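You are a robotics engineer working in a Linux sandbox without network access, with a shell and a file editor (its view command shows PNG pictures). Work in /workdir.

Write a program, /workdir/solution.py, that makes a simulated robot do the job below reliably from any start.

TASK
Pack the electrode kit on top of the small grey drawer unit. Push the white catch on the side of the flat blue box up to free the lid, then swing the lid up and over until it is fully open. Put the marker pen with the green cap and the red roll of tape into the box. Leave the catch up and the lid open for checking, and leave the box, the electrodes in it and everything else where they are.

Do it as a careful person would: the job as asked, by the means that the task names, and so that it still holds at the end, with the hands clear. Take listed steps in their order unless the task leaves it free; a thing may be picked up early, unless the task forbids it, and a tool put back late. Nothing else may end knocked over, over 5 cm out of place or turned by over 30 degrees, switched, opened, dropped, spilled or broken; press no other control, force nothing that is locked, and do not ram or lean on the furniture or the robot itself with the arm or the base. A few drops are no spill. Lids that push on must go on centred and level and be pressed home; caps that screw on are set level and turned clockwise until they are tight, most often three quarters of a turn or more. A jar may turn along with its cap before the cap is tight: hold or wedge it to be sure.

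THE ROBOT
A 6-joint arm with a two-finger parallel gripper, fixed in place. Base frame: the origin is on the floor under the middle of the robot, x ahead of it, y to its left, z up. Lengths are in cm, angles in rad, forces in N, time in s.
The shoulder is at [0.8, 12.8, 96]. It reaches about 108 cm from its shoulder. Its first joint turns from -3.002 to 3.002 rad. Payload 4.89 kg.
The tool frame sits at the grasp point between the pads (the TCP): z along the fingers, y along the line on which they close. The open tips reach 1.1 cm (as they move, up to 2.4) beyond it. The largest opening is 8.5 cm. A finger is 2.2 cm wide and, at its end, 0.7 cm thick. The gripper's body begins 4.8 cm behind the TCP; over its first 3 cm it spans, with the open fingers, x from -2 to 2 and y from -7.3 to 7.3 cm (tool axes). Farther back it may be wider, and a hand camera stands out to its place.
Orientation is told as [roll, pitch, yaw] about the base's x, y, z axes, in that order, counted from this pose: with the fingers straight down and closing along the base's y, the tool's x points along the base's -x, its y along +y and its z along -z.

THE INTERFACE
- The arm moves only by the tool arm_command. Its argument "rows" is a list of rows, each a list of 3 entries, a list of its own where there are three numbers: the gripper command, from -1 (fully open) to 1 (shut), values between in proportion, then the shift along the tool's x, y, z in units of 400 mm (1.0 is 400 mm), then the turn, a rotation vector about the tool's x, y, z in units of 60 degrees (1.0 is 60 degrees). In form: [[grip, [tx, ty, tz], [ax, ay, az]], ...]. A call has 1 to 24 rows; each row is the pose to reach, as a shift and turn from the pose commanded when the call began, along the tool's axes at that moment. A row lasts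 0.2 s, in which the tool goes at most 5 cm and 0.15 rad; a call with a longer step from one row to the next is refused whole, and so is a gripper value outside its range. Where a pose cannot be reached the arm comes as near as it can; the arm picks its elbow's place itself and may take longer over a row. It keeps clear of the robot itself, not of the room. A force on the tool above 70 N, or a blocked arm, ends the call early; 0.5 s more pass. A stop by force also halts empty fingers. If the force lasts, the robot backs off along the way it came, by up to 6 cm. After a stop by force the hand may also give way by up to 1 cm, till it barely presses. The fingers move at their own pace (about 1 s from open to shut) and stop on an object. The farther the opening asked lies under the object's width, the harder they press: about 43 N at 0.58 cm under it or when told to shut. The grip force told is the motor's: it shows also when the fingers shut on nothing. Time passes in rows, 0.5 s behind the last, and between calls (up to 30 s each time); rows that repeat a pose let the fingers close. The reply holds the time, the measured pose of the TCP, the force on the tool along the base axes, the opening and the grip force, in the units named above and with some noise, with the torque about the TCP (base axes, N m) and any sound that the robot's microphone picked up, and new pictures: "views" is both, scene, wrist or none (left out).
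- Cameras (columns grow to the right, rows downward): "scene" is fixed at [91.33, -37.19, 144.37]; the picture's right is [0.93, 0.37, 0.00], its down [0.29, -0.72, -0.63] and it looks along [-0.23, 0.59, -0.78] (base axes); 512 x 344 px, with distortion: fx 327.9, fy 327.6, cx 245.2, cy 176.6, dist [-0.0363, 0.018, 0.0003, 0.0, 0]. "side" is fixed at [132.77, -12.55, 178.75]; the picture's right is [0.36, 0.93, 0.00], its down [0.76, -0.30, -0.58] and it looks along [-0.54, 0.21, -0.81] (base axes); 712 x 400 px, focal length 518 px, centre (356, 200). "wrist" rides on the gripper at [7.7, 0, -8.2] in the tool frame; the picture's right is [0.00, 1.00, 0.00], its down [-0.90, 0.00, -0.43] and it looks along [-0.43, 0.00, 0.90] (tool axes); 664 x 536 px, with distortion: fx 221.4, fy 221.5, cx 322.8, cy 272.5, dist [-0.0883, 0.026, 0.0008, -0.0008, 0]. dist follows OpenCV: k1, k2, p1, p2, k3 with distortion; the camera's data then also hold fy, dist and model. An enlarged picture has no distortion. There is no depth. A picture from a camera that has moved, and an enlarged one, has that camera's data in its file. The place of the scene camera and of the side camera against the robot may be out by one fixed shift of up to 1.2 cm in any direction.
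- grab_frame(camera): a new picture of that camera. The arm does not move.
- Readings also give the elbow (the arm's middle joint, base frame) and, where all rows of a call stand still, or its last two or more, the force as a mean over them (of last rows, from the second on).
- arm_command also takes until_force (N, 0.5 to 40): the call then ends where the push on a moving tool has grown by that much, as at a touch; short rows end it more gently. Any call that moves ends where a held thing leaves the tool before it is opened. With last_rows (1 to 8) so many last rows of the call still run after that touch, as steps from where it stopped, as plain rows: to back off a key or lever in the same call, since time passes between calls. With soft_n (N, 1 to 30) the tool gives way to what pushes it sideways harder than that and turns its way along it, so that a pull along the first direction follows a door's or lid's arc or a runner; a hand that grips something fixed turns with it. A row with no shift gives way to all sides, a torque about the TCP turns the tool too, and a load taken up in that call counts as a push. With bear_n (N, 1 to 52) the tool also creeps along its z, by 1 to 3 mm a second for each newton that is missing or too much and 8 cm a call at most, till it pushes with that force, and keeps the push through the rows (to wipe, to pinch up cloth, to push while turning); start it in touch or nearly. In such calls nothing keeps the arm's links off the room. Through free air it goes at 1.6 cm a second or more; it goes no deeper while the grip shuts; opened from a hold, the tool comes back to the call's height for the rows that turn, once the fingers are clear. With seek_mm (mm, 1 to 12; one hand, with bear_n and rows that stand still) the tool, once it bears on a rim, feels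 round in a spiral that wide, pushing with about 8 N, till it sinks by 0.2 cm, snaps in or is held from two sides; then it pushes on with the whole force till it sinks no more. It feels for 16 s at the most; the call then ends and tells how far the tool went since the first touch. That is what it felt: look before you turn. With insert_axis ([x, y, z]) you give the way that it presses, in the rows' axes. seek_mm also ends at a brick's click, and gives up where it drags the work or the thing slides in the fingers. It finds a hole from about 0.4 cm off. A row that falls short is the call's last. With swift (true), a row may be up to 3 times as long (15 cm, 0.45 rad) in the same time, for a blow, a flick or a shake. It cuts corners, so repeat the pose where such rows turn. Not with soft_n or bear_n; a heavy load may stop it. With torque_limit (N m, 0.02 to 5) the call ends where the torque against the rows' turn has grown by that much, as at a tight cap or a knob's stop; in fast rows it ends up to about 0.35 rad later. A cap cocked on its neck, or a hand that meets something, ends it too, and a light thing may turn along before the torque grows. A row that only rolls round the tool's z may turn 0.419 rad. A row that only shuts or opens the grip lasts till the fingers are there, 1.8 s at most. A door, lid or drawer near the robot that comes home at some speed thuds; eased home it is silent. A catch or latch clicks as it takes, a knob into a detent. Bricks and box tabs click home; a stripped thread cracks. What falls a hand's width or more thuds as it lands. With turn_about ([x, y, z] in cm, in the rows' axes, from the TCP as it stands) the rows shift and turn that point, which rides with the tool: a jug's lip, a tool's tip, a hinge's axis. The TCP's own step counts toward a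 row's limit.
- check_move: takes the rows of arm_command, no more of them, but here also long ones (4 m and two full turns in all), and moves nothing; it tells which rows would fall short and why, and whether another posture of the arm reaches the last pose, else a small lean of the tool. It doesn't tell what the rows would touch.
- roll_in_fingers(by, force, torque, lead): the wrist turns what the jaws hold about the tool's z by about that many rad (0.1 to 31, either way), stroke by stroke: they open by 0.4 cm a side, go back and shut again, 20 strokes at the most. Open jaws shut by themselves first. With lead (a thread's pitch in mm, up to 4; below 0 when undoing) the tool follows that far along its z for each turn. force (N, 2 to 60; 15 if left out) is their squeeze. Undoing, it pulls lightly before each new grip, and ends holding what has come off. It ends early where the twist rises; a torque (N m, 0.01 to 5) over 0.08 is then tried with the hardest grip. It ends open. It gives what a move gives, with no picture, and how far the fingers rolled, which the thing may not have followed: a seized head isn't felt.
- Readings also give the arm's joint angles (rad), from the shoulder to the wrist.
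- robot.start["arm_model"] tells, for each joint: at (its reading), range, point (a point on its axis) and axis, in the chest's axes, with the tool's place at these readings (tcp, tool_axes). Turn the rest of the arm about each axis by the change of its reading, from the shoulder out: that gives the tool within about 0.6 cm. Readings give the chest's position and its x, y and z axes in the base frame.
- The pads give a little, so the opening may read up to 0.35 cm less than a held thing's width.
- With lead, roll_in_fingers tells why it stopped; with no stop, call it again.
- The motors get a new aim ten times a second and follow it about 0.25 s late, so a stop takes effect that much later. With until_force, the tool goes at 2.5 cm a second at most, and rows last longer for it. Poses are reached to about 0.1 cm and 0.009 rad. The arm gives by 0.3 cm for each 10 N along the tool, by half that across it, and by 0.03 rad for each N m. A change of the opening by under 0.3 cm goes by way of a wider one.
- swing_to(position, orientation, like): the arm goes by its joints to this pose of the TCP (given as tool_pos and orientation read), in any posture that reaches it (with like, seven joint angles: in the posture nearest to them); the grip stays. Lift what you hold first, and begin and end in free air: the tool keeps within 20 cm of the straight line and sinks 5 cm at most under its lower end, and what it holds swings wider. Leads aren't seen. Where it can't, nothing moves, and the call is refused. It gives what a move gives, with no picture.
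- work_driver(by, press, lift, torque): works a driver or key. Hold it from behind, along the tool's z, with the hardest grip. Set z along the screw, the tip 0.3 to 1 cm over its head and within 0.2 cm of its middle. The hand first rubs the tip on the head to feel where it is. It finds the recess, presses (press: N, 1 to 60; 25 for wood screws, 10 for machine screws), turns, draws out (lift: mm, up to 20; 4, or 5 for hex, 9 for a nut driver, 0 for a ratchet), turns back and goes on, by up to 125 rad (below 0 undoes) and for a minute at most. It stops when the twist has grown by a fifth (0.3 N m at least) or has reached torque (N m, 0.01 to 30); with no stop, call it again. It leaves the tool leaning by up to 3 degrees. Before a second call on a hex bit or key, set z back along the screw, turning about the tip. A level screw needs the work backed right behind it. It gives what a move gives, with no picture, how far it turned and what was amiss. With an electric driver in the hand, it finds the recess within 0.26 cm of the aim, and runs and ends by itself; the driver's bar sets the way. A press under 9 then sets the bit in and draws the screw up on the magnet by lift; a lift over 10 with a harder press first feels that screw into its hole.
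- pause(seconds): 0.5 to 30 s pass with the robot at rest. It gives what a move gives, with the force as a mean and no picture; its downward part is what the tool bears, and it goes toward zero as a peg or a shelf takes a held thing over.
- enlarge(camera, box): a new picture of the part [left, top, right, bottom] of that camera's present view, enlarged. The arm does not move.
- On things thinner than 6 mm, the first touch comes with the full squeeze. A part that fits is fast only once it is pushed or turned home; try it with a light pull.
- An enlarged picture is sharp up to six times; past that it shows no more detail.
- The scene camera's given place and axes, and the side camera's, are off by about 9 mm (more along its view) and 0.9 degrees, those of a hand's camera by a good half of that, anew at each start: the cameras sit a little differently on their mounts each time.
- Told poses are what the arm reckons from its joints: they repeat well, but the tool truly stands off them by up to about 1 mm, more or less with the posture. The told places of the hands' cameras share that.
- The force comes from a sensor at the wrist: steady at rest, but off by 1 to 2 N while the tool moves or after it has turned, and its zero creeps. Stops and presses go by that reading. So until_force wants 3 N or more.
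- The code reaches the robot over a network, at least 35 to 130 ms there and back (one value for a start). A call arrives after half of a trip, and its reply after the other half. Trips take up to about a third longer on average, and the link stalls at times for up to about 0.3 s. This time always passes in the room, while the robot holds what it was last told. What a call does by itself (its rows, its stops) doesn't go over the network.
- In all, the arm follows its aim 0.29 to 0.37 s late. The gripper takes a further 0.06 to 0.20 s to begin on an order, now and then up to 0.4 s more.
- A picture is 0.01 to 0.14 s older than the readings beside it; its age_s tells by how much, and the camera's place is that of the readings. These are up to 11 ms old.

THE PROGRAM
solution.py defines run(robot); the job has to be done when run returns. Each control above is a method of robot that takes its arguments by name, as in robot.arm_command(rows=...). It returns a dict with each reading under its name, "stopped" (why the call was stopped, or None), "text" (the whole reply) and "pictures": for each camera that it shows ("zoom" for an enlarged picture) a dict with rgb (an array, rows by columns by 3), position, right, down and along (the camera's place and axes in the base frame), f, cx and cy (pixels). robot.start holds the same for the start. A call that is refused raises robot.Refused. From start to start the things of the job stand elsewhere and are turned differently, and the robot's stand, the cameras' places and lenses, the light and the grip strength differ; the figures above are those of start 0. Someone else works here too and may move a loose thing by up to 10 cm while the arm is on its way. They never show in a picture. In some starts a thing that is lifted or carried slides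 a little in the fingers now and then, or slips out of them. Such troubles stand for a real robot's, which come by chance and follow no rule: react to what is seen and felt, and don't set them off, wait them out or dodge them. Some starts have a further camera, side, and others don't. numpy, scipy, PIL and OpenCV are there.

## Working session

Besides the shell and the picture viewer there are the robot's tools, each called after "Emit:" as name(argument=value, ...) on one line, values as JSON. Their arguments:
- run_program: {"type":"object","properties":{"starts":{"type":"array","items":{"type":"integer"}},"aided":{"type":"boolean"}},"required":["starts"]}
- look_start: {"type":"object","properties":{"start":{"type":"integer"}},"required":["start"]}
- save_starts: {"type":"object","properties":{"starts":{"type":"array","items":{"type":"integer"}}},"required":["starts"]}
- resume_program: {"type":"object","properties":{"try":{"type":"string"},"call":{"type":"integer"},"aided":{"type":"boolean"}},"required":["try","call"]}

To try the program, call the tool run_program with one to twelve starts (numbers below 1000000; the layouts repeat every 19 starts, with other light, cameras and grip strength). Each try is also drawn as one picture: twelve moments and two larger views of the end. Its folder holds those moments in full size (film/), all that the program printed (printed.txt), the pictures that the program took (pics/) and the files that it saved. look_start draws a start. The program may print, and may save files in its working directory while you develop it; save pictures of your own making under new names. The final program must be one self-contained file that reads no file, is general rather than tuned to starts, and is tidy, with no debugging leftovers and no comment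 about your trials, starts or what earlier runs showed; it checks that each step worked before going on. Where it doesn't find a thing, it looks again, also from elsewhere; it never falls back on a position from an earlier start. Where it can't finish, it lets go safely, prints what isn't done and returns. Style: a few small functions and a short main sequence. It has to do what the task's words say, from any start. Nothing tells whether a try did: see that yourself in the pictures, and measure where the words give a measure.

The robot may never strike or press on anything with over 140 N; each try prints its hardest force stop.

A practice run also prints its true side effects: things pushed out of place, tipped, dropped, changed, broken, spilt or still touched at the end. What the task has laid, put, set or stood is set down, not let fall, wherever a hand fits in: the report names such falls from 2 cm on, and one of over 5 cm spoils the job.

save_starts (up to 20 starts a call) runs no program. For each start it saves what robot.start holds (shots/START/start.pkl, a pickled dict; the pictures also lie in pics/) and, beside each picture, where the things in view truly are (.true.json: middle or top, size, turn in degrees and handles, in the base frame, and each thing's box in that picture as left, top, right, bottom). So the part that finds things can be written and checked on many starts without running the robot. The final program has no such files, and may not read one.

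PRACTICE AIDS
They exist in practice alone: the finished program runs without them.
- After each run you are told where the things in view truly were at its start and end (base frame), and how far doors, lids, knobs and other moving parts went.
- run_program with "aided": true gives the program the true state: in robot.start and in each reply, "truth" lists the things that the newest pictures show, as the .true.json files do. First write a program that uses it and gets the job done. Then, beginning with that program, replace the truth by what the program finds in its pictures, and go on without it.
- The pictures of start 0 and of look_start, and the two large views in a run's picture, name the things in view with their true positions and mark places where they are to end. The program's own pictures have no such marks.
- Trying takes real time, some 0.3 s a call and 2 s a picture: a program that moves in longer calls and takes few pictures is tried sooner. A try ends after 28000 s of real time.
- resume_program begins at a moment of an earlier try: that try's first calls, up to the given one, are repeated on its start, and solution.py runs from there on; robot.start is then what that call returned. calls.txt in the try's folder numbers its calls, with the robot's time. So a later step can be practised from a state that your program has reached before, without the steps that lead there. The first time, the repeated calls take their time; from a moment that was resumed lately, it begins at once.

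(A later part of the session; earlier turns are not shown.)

View /workdir/v/all_scene.png

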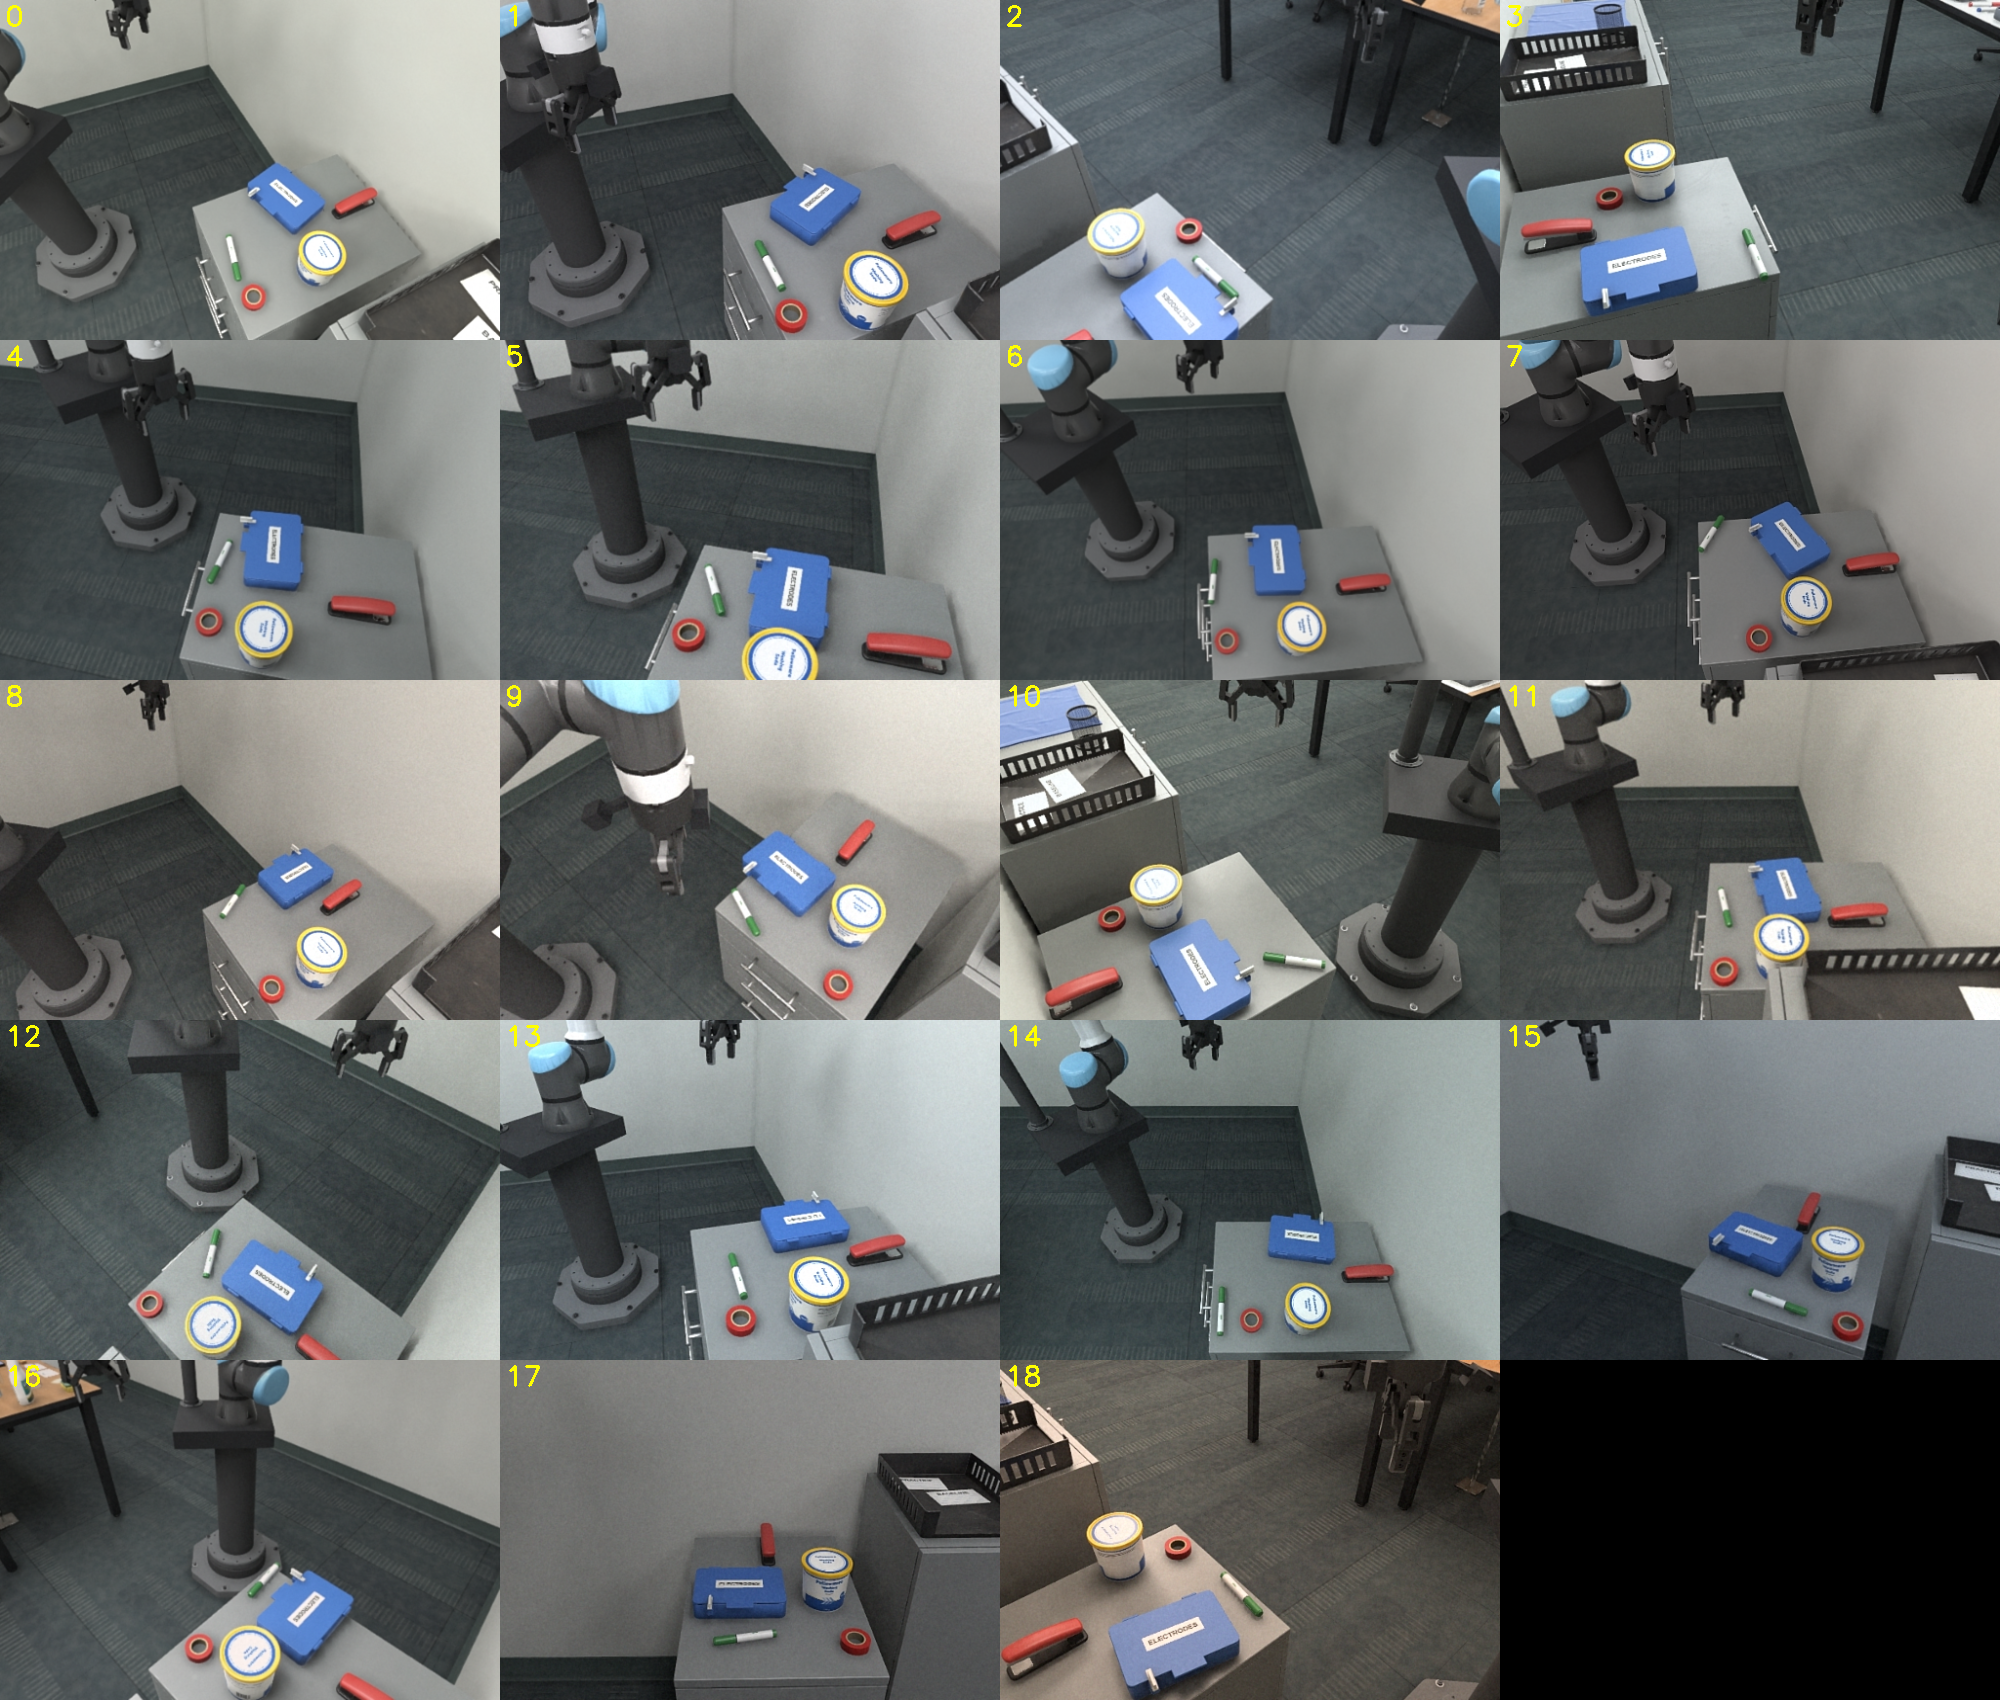

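View /workdir/v/all_side.png

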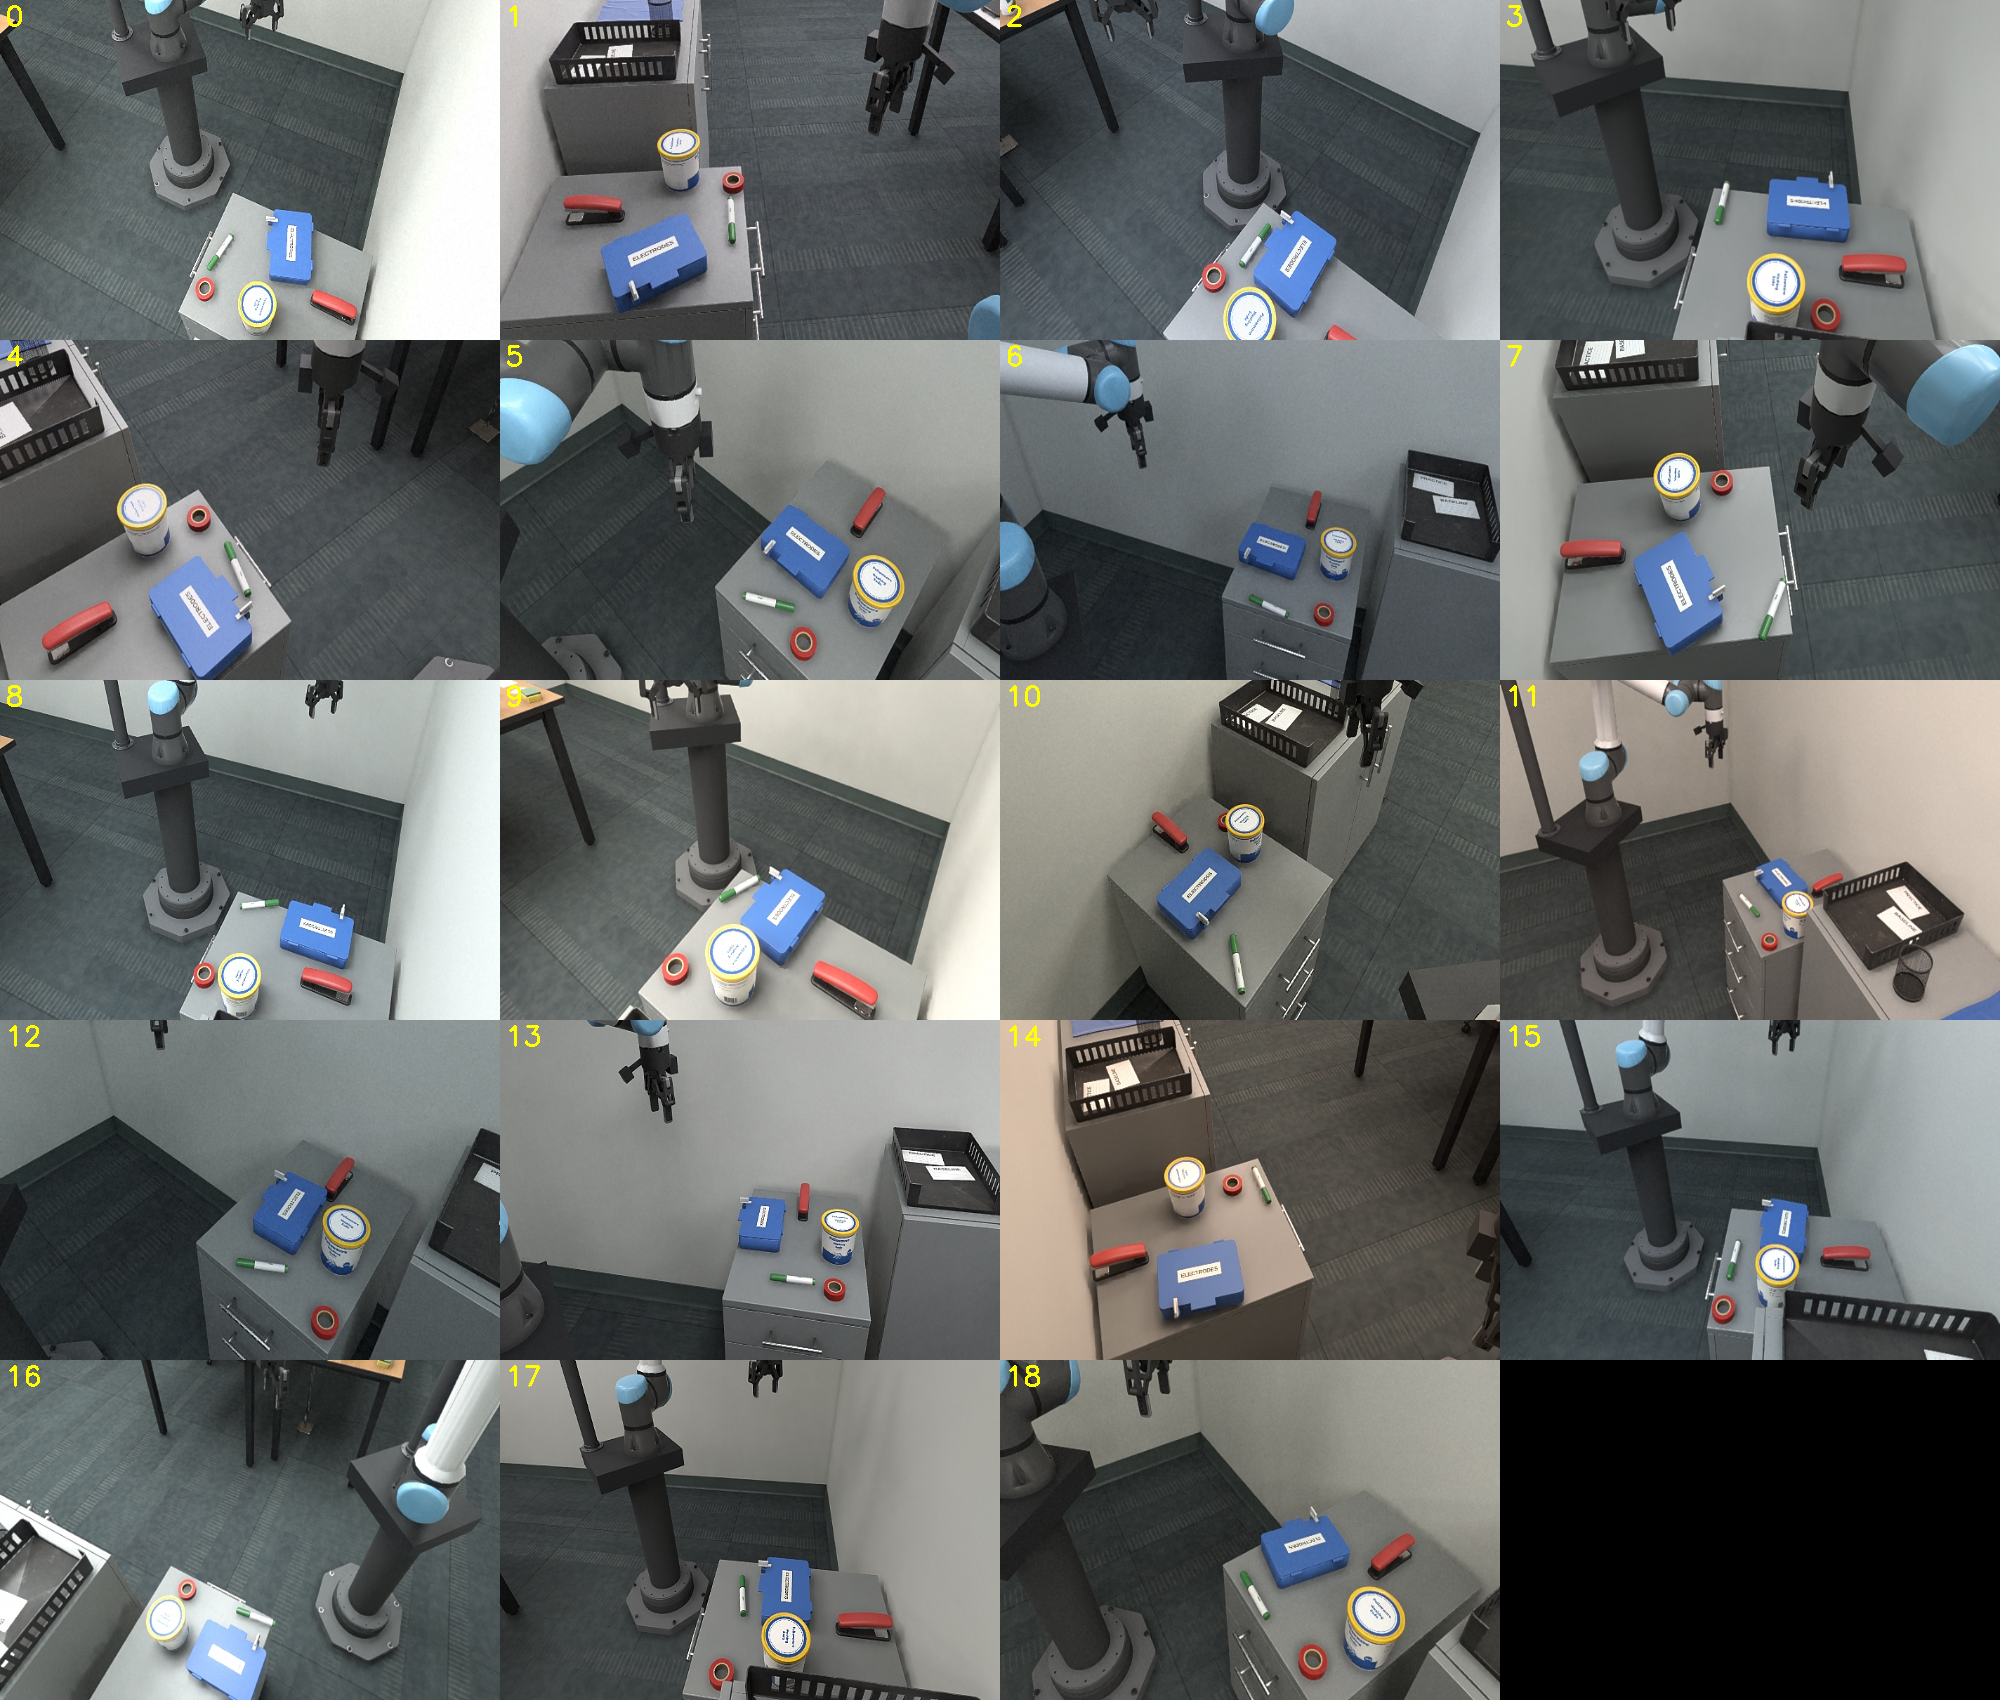

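```bash
cd /workdir; mkdir -p dev; cat > dev/lib.py <<'EOF'
import numpy as np, cv2, pickle
from scipy.spatial.transform import Rotation as Rot
R0 = np.diag([-1.0, 1.0, -1.0])
Z = np.array([0, 0, 1.0])
def unit(v): v=np.asarray(v,float); return v/np.linalg.norm(v)
def rot(axis, deg): return Rot.from_rotvec(unit(axis)*np.radians(deg)).as_matrix()
def frame(zdir, ydir):
    z=unit(zdir); y=unit(np.asarray(ydir,float)-np.dot(ydir,z)*z); return np.column_stack([np.cross(y,z),y,z])
class Arm:
    def __init__(s, robot):
        s.robot=robot; s.grip=-1.0; s.take(robot.start); s.p,s.R=s.mp.copy(),s.mR.copy(); s.n=0
    def take(s,r):
        s.r=r; s.mp=np.array(r['tool_pos'],float); s.mR=Rot.from_euler('xyz',r['orientation']).as_matrix()@R0
        s.f=np.array(r['wrist_force']); s.w=r['grip_width']
    def rows(s,poses,grip):
        return [[float(grip),(s.R.T@(p-s.p)/40).tolist(),(Rot.from_matrix(s.R.T@R).as_rotvec()/(np.pi/3)).tolist()] for p,R in poses]
    def path(s,poses,grip=None,log=True,**kw):
        if grip is not None: s.grip=grip
        for i in range(0,len(poses),24):
            part=poses[i:i+24]
            r=s.robot.arm_command(rows=s.rows(part,s.grip),**kw)
            s.take(r)
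            if log: print('call t',r['time_s'],'pos',r['tool_pos'],'aim',np.round(part[-1][0],2),'ori',r['orientation'],'F',r['wrist_force'],'T',r['wrist_torque'],'w',r['grip_width'],r['grasp_force'],'stop',r['stopped'])
            if r['stopped']:
                print(r['text'])
                s.p,s.R=s.mp.copy(),s.mR.copy(); return r
            s.p,s.R=part[-1]
        return r
    def line(s,p,R=None,step=3.0,turn=0.12):
        R=s.R if R is None else R; p=np.asarray(p,float)
        rv=Rot.from_matrix(s.R.T@R).as_rotvec()
        n=int(max(1,np.ceil(np.linalg.norm(p-s.p)/step),np.ceil(np.linalg.norm(rv)/turn)))
        return [(s.p+(p-s.p)*k/n,s.R@Rot.from_rotvec(rv*k/n).as_matrix()) for k in range(1,n+1)]
    def go(s,p,R=None,step=3.0,grip=None,**kw):
        return s.path(s.line(p,R,step),grip,**kw)
    def setgrip(s,g,**kw):
        return s.path([(s.p,s.R)],g,**kw)
def project(pic,P):
    d=np.atleast_2d(P)-pic['position']
    c=np.stack([d@pic['right'],d@pic['down'],d@pic['along']],1)
    K=np.array([[pic['f'],0,pic['cx']],[0,pic.get('fy',pic['f']),pic['cy']],[0,0,1]])
    return cv2.projectPoints(c,np.zeros(3),np.zeros(3),K,np.array(pic.get('dist',np.zeros(5)),float))[0].reshape(-1,2)
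def zoom(robot,cam,pic,P,half):
    u,v=project(pic,P)[0]; h,w=pic['rgb'].shape[:2]
    return robot.enlarge(camera=cam,box=[int(max(0,u-half)),int(max(0,v-half)),int(min(w,u+half)),int(min(h,v+half))])
def truth(r): return {t['name']:t for t in r['truth']}
CAM=np.array([7.7,0,-8.2]); LOOK=np.array([-0.43,0,0.903])
EOF
cat > dev/e1.py <<'EOF'
def run(robot):
    a=Arm(robot); print(robot.start['truth']); T=truth(robot.start)
    lid=T['electrode box lid']; c=np.array(T['electrode box']['centre']); ax=unit(lid['axis'])
    back=np.array(lid['pivot'])-c; back[2]=0; back=unit(back); side=np.cross(back,Z)
    piv=np.array(T['electrode box catch']['pivot'])
    def view(target,look,dist,ydir,half=60):
        look=unit(look); y=unit(ydir-np.dot(ydir,look)*look)
        R=frame(look,y)@rot([0,1,0],25.5)
        p=target-look*dist-R@CAM
        a.go(p,R); pic=robot.grab_frame(camera='wrist')['pictures']['wrist']
        zoom(robot,'wrist',pic,target,half)
    zoom(robot,'side',robot.start['pictures']['side'],piv,35)
    view(c+[0,0,2.4],-Z,32,-side,110)
    view(piv,-Z,22,-side,45)
    view(piv,-Z+back*0.8,22,-side,45)
    view(piv,-Z*0.25+back,22,-side,60)
    view(piv,-Z*0.6+back*0.6+side*0.7,22,-side+back,45)
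    print(a.r['text'])
EOF
cat dev/lib.py dev/e1.py > solution.py
```

```text
(no output)
```

Emit:
run_program(starts=[0], aided=true)

```text
start 0: the program ran to its end; ended at 14 s after 16 calls; force stops 0; side effects: none; picture: runs/002_start0/film.png
truly, at the start (base frame, cm): electrode box catch middle [76.6, 17.0, 65.6], turned to -0.0 degrees (shut 0.0, open 90.0); electrode box lid middle [85.9, 20.6, 64.6], turned to -0.0 degrees (shut 0.0, open 105.0); marker pen middle [77.7, -2.8, 60.9], turned -56.0 degrees; electrode box middle [85.5, 20.0, 62.5], turned 152.0 degrees; insulating tape middle [86.7, -11.2, 60.9], turned -151.0 degrees
truly, at the end (base frame, cm): electrode box catch middle [76.6, 17.0, 65.6], turned to -0.0 degrees (shut 0.0, open 90.0); electrode box lid middle [85.9, 20.6, 64.6], turned to -0.0 degrees (shut 0.0, open 105.0); marker pen middle [77.7, -2.8, 60.9], turned -56.0 degrees; electrode box middle [85.5, 20.0, 62.5], turned 152.0 degrees; insulating tape middle [86.7, -11.2, 60.9], turned -151.0 degrees; top drawer unit drawer middle [88.6, 8.0, 50.3], slid to 0.0 (shut 0.0, open 45.5); lid middle [99.8, 2.3, 70.6], turned -45.0 degrees; washing soda tub middle [99.8, 2.3, 65.4], turned -45.0 degrees; stapler middle [106.9, 26.3, 61.6], turned -135.0 degrees; stapler arm middle [106.8, 26.2, 64.1], turned to -0.0 degrees (shut 0.0, open 9.0); middle drawer unit drawer middle [88.3, 7.7, 34.8], slid to 0.0 (shut 0.0, open 45.5)
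truly, parts that move: electrode box catch turns from 0 (shut) to 90 (open) degrees: -0 at the start, -0 to -0 on the way, -0 at the end; electrode box lid turns from 0 (shut) to 105 (open) degrees: -0 at the start, -0 to -0 on the way, -0 at the end; stapler arm turns from 0 (shut) to 9 (open) degrees: -0 at the start, -0 to -0 on the way, -0 at the end; top drawer unit drawer slides from 0 (shut) to 455 (open) mm: 0 at the start, 0 to 0 on the way, 0 at the end; middle drawer unit drawer slides from 0 (shut) to 455 (open) mm: 0 at the start, 0 to 0 on the way, 0 at the end
[{'name': 'electrode box catch', 'centre': [76.6, 17.0, 65.6], 'handles': [[76.5, 16.8, 66.0]], 'moves': 'turns', 'axis': [0.0, 0.0, 1.0], 'pivot': [76.5, 16.8, 64.9], 'now': -0.0, 'shut_open': [0.0, 90.0]}, {'name': 'electrode box lid', 'centre': [85.9, 20.6, 64.6], 'handles': [[82.3, 13.8, 64.7]], 'moves': 'turns', 'axis': [-0.89, 0.46, 0.0], 'pivot': [89.3, 27.1, 64.4], 'now': -0.0, 'shut_open': [0.0, 105.0]}, {'name': 'marker pen', 'centre': [77.7, -2.8, 60.9], 'size': [13.5, 2.0, 1.8], 'yaw': -56.0, 'tilt': 0, 'foot_top_z': [60.0, 61.8]}, {'name': 'electrode box', 'centre': [85.5, 20.0, 62.5], 'size': [21.0, 15.4, 4.9], 'yaw': 152.0, 'tilt': 0, 'foot_top_z': [60.0, 64.9]}, {'name': 'insulating tape', 'centre': [86.7, -11.2, 60.9], 'size': [6.2, 6.2, 1.9], 'yaw': -151.0, 'tilt': 0, 'foot_top_z': [60.0, 61.9]}]
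call t 4.5 pos [86.15, 23.12, 86.41] aim [87.11 23.02 86.18] ori [-0.011, 0.435, 1.054] F [1.2, -0.5, -0.5] T [-0.06, 0.25, -0.14] w 8.52 0.2 stop None
call t 6.5 pos [77.12, 20.1, 76.33] aim [78.11 19.82 76.18] ori [-0.011, 0.436, 1.053] F [1.6, -0.7, -0.3] T [-0.03, 0.3, -0.15] w 8.52 0.0 stop None
call t 8.7 pos [73.29, 13.35, 75.9] aim [74.43 12.94 75.85] ori [-0.007, -0.239, 1.063] F [1.1, -0.2, -0.3] T [-0.02, 0.15, -0.03] w 8.52 0.0 stop None
call t 10.9 pos [70.56, 8.3, 71.0] aim [71.73  7.88 70.95] ori [-0.016, -0.892, 1.07] F [1.1, -0.6, -0.7] T [0.14, -0.03, 0.11] w 8.52 0.0 stop None
call t 13.4 pos [68.0, 15.77, 74.0] aim [69.05 15.3  73.92] ori [-0.038, -0.564, 0.246] F [0.0, -0.7, 0.1] T [0.11, -0.07, 0.04] w 8.52 0.0 stop None
time_s: 13.4
tool_pos: [68.0, 15.77, 74.0]
orientation: [-0.038, -0.564, 0.246]
wrist_force: [0.0, -0.7, 0.1]
wrist_torque: [0.11, -0.07, 0.04]
grip_width: 8.52
grasp_force: 0.0
joint angles: [0.002, 0.764, 0.0, 2.082, 3.405, 1.48, -0.206]
elbow: [35.4, 0.81, 126.7]
joints allow a turn about the tool's z of: [3.142, -2.793]
chest position: [0.0, 0.01, 96.02]
chest axes: [[1.0, 0.0001, 0.0], [-0.0001, 1.0, 0.0], [0.0, 0.0, 1.0]]
```

```bash
cd /workdir; ls runs/002_start0 runs/002_start0/pics; cat runs/002_start0/calls.txt | cut -c1-300; python3 -c "
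import cv2,glob,numpy as np
fs=sorted(glob.glob('runs/002_start0/pics/*zoom*.png')); print(fs)
ims=[cv2.imread(f) for f in fs]; print([i.shape for i in ims])
ims=[cv2.resize(i,(640,640)) for i in ims]
cv2.imwrite('v/a.png',np.vstack([np.hstack(ims[:3]),np.hstack(ims[3:6])]))
"
```

```text
runs/002_start0:
calls.txt
film
film.png
pics
printed.txt
solution.py

runs/002_start0/pics:
000_scene.json
000_scene.png
000_side.json
000_side.png
000_wrist.json
000_wrist.png
001_zoom.json
001_zoom.png
003_wrist.json
003_wrist.png
004_zoom.json
004_zoom.png
007_wrist.json
007_wrist.png
008_zoom.json
008_zoom.png
010_wrist.json
010_wrist.png
011_zoom.json
011_zoom.png
013_wrist.json
013_wrist.png
014_zoom.json
014_zoom.png
017_wrist.json
017_wrist.png
018_zoom.json
018_zoom.png
1 0.1 s enlarge
2 4.5 s arm_command
3 4.6 s grab_frame
4 4.7 s enlarge
5 6.5 s arm_command
6 6.6 s grab_frame
7 6.7 s enlarge
8 8.7 s arm_command
9 8.8 s grab_frame
10 8.9 s enlarge
11 10.9 s arm_command
12 10.9 s grab_frame
13 11.0 s enlarge
14 13.4 s arm_command
15 13.5 s grab_frame
16 13.6 s enlarge
['runs/002_start0/pics/001_zoom.png', 'runs/002_start0/pics/004_zoom.png', 'runs/002_start0/pics/008_zoom.png', 'runs/002_start0/pics/011_zoom.png', 'runs/002_start0/pics/014_zoom.png', 'runs/002_start0/pics/018_zoom.png']
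[(400, 712, 3), (536, 664, 3), (536, 664, 3), (536, 664, 3), (536, 664, 3), (536, 664, 3)]
```

View /workdir/v/a.png

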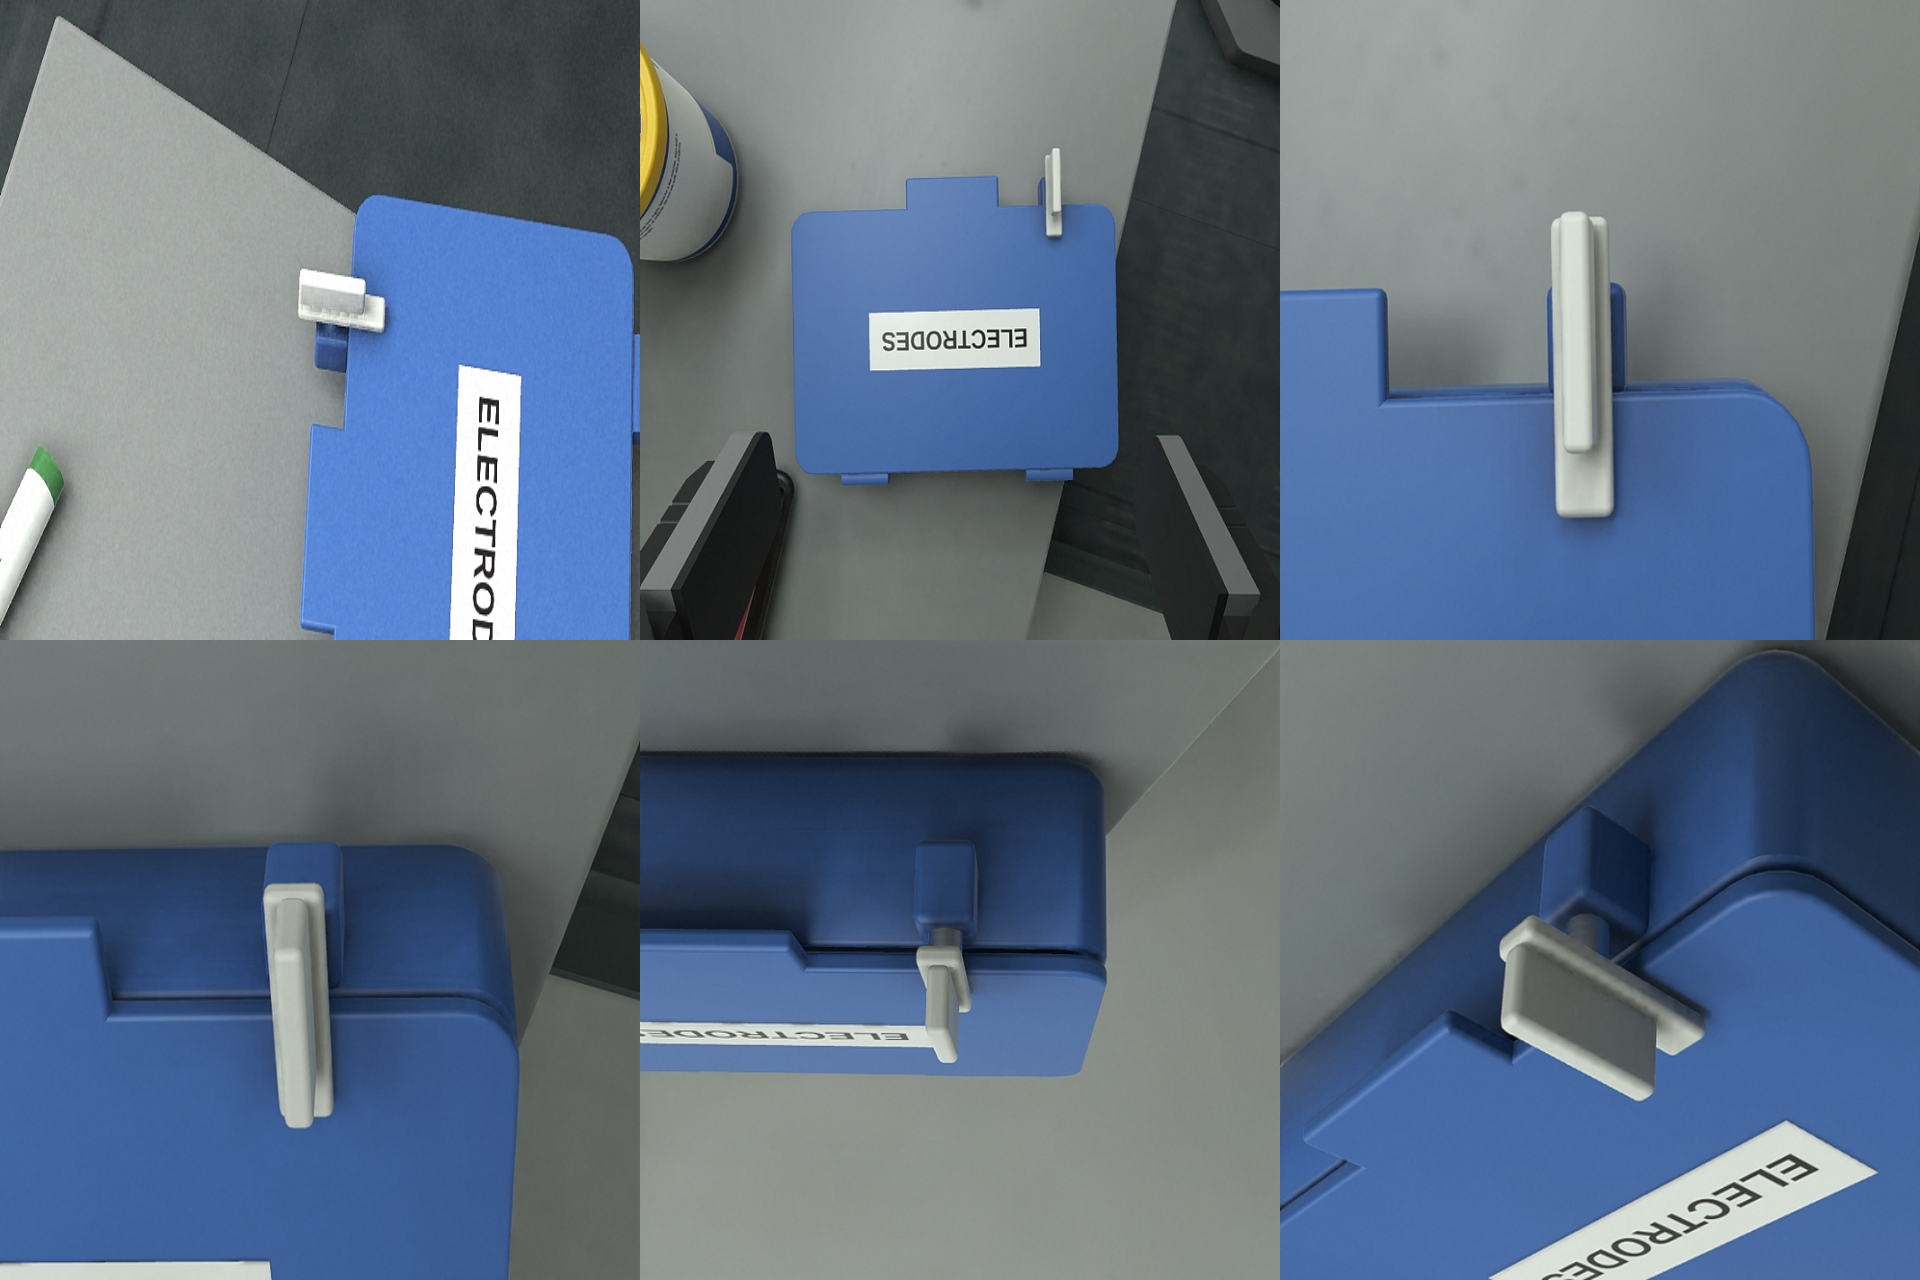

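```bash
cd /workdir; python3 - <<'EOF'
import re
s=open('dev/lib.py').read()
s=s.replace("""            s.p,s.R=part[-1]
""","""            s.p,s.R=part[-1]
            if np.linalg.norm(s.p-s.mp)>0.4:
                print('SHORT',r['text']); s.p,s.R=s.mp.copy(),s.mR.copy()
""")
open('dev/lib.py','w').write(s)
EOF
cat > dev/e2.py <<'EOF'
def run(robot):
    a=Arm(robot); T=truth(robot.start)
    lid=T['electrode box lid']; c=np.array(T['electrode box']['centre']); ax=unit(lid['axis'])
    H=np.array(lid['pivot'])
    back=H-c; back[2]=0; back=unit(back); side=np.cross(back,Z)
    piv=np.array(T['electrode box catch']['pivot'])
    Rv=frame(-Z,-side)
    def snap(P,half,cams=('side',)):
        for cam in cams:
            if cam=='wrist':
                r=robot.grab_frame(camera='wrist')
            else:
                r=zoom(robot,cam,robot.start['pictures'][cam],P,half)
            print({t['name']:(t['centre'],t.get('now'),t.get('yaw')) for t in r.get('truth',[])})
    print(robot.check_move(rows=a.rows([(np.array([105,0,70.]),R0),(np.array([90,0,70.]),R0)],-1)))
    print(robot.check_move(rows=a.rows([(np.array([90,0,70.]),R0)],-1)))
    a.go(piv+[0,0,10],Rv,grip=0.3)
    snap(piv+[0,0,14],70,('side','scene','wrist'))
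    a.go(piv+[0,0,3.2],step=1.5,until_force=8)
    snap(piv,35,('side','scene','wrist'))
    a.setgrip(1.0)
    snap(piv,35,('scene',))
    a.path([(a.p,rot(Z,k*5)@Rv) for k in range(1,19)])
    snap(piv,35,('side','scene'))
    a.setgrip(0.5)
    a.go(piv+[0,0,10])
    snap(piv,35,('side','wrist'))
    # lid
    th=35
    Rl=frame(-Z*np.cos(np.radians(th))+back*np.sin(np.radians(th)),-side)
    tip=np.array([-1.1,0,2.4])
    def at(r,deg): return H+r*(-back*np.cos(np.radians(deg))+Z*np.sin(np.radians(deg)))-Rl@tip
    p0=H-back*14.7-Z*1.9-Rl@tip
    a.go(p0-Rl[:,2]*4-back*0.5+Z*4,Rl,grip=1.0)
    a.go(p0-Rl[:,2]*4-back*0.5)
    snap(p0,50,('side','scene','wrist'))
    a.go(p0,step=1,until_force=5)
    snap(p0,50,('side','scene','wrist'))
    for lo,hi in [(-5,20),(20,50),(50,80),(80,95),(95,103)]:
        a.path([(at(np.interp(d,[-5,30,60],[14.7,14.2,13.2]),d),Rl) for d in np.arange(lo,hi+.1,2.5)])
        snap(H+[0,0,6],70,('side','scene'))
    a.go(c-back*4+Z*20,Rv,grip=-1)
    pic=robot.grab_frame(camera='wrist')['pictures']['wrist']
    zoom(robot,'wrist',pic,c,130)
    snap(H,50,('side','scene'))
EOF
cat dev/lib.py dev/e2.py > solution.py
cat > dev/sheet.py <<'EOF'
import sys,glob,cv2,numpy as np,os
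def sheet(fs,out,cols=4,w=480):
    ims=[]
    for f in fs:
        i=cv2.imread(f); h=int(w*0.8); s=min(w/i.shape[1],h/i.shape[0]); i=cv2.resize(i,None,fx=s,fy=s,interpolation=cv2.INTER_AREA)
        c=np.zeros((h,w,3),np.uint8); c[:i.shape[0],:i.shape[1]]=i[:h,:w]
        cv2.putText(c,'/'.join(f.split('/')[-3::2])[:-4],(3,16),0,0.5,(0,255,255),1); ims.append(c)
    while len(ims)%cols: ims.append(np.zeros_like(ims[0]))
    cv2.imwrite(out,np.vstack([np.hstack(ims[i:i+cols]) for i in range(0,len(ims),cols)]))
if __name__=='__main__':
    sheet(sys.argv[4:],sys.argv[1],int(sys.argv[2]),int(sys.argv[3]))
EOF
```

```text
(no output)
```

Emit:
run_program(starts=[0], aided=true)

```text
start 0: the program ran to its end; ended at 42 s after 48 calls; force stops 0; side effects: none; picture: runs/003_start0/film.png
truly, at the start (base frame, cm): electrode box catch middle [76.6, 17.0, 65.6], turned to -0.0 degrees (shut 0.0, open 90.0); electrode box lid middle [85.9, 20.6, 64.6], turned to -0.0 degrees (shut 0.0, open 105.0); marker pen middle [77.7, -2.8, 60.9], turned -56.0 degrees; electrode box middle [85.5, 20.0, 62.5], turned 152.0 degrees; insulating tape middle [86.7, -11.2, 60.9], turned -151.0 degrees
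truly, at the end (base frame, cm): electrode box catch middle [76.4, 17.1, 65.6], turned to 89.7 degrees (shut 0.0, open 90.0); electrode box lid middle [90.3, 29.1, 71.4], turned to 105.0 degrees (shut 0.0, open 105.0); marker pen middle [77.7, -2.8, 60.9], turned -56.0 degrees; electrode box middle [85.6, 20.2, 62.5], turned 152.0 degrees; insulating tape middle [86.7, -11.2, 60.9], turned -151.0 degrees; snap electrode middle [79.1, 20.7, 60.8], turned 152.0 degrees; snap electrode middle [80.4, 23.6, 60.8], turned 152.0 degrees; snap electrode middle [77.4, 22.4, 60.8], turned 152.0 degrees; snap electrode middle [78.7, 25.3, 60.8], turned 152.0 degrees; snap electrode middle [81.6, 26.4, 60.8], turned 152.0 degrees; lid middle [99.8, 2.3, 70.6], turned -45.0 degrees; snap electrode middle [79.9, 28.1, 60.8], turned 152.0 degrees; washing soda tub middle [99.8, 2.3, 65.4], turned -45.0 degrees; stapler arm middle [106.8, 26.2, 64.1], turned to -0.0 degrees (shut 0.0, open 9.0); stapler middle [106.9, 26.3, 61.6], turned -135.0 degrees; top drawer unit drawer middle [88.6, 8.0, 50.3], slid to 0.0 (shut 0.0, open 45.5)
truly, parts that move: electrode box catch turns from 0 (shut) to 90 (open) degrees: -0 at the start, -0 to 89.7 on the way, 89.7 at the end; electrode box lid turns from 0 (shut) to 105 (open) degrees: -0 at the start, -0 to 105 on the way, 105 at the end; top drawer unit drawer slides from 0 (shut) to 455 (open) mm: 0 at the start, 0 to 0 on the way, 0 at the end; stapler arm turns from 0 (shut) to 9 (open) degrees: -0 at the start, -0 to -0 on the way, -0 at the end; middle drawer unit drawer slides from 0 (shut) to 455 (open) mm: 0 at the start, 0 to 0 on the way, 0 at the end
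0, -0.2] T [0.0, -0.11, -0.08] w 0.0 34.1 stop None
{'electrode box catch': ([76.4, 17.1, 65.6], 89.7, None), 'electrode box lid': ([90.3, 29.1, 71.4], 105.0, None), 'marker pen': ([77.7, -2.8, 60.9], None, -56.0), 'electrode box': ([85.6, 20.2, 62.5], None, 152.0), 'insulating tape': ([86.7, -11.2, 60.9], None, -151.0), 'snap electrode': ([77.4, 22.4, 60.8], None, 152.0), 'stapler arm': ([106.8, 26.2, 64.1], -0.0, None), 'stapler': ([106.9, 26.3, 61.6], None, -135.0), 'lid': ([99.8, 2.3, 70.6], None, -45.0), 'washing soda tub': ([99.8, 2.3, 65.4], None, -45.0), 'top drawer unit drawer': ([88.6, 8.0, 50.3], 0.0, None)}
{'electrode box catch': ([76.4, 17.1, 65.6], 89.7, None), 'electrode box lid': ([90.3, 29.1, 71.4], 105.0, None), 'marker pen': ([77.7, -2.8, 60.9], None, -56.0), 'electrode box': ([85.6, 20.2, 62.5], None, 152.0), 'insulating tape': ([86.7, -11.2, 60.9], None, -151.0), 'snap electrode': ([77.4, 22.4, 60.8], None, 152.0), 'stapler arm': ([106.8, 26.2, 64.1], -0.0, None), 'stapler': ([106.9, 26.3, 61.6], None, -135.0), 'lid': ([99.8, 2.3, 70.6], None, -45.0), 'washing soda tub': ([99.8, 2.3, 65.4], None, -45.0), 'top drawer unit drawer': ([88.6, 8.0, 50.3], 0.0, None)}
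call t 41.6 pos [83.59, 16.49, 82.52] aim [83.61 16.47 82.5 ] ori [0.0, -0.004, 1.077] F [0.3, -0.3, 0.1] T [0.0, 0.16, -0.02] w 8.52 0.0 stop None
{'electrode box catch': ([76.4, 17.1, 65.6], 89.7, None), 'electrode box lid': ([90.3, 29.1, 71.4], 105.0, None), 'marker pen': ([77.7, -2.8, 60.9], None, -56.0), 'electrode box': ([85.6, 20.2, 62.5], None, 152.0), 'insulating tape': ([86.7, -11.2, 60.9], None, -151.0), 'snap electrode': ([79.9, 28.1, 60.8], None, 152.0), 'lid': ([99.8, 2.3, 70.6], None, -45.0), 'washing soda tub': ([99.8, 2.3, 65.4], None, -45.0), 'stapler arm': ([106.8, 26.2, 64.1], -0.0, None), 'stapler': ([106.9, 26.3, 61.6], None, -135.0), 'top drawer unit drawer': ([88.6, 8.0, 50.3], 0.0, None)}
{'electrode box catch': ([76.4, 17.1, 65.6], 89.7, None), 'electrode box lid': ([90.3, 29.1, 71.4], 105.0, None), 'marker pen': ([77.7, -2.8, 60.9], None, -56.0), 'electrode box': ([85.6, 20.2, 62.5], None, 152.0), 'insulating tape': ([86.7, -11.2, 60.9], None, -151.0), 'snap electrode': ([79.9, 28.1, 60.8], None, 152.0), 'lid': ([99.8, 2.3, 70.6], None, -45.0), 'washing soda tub': ([99.8, 2.3, 65.4], None, -45.0), 'stapler arm': ([106.8, 26.2, 64.1], -0.0, None), 'stapler': ([106.9, 26.3, 61.6], None, -135.0), 'top drawer unit drawer': ([88.6, 8.0, 50.3], 0.0, None)}
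```

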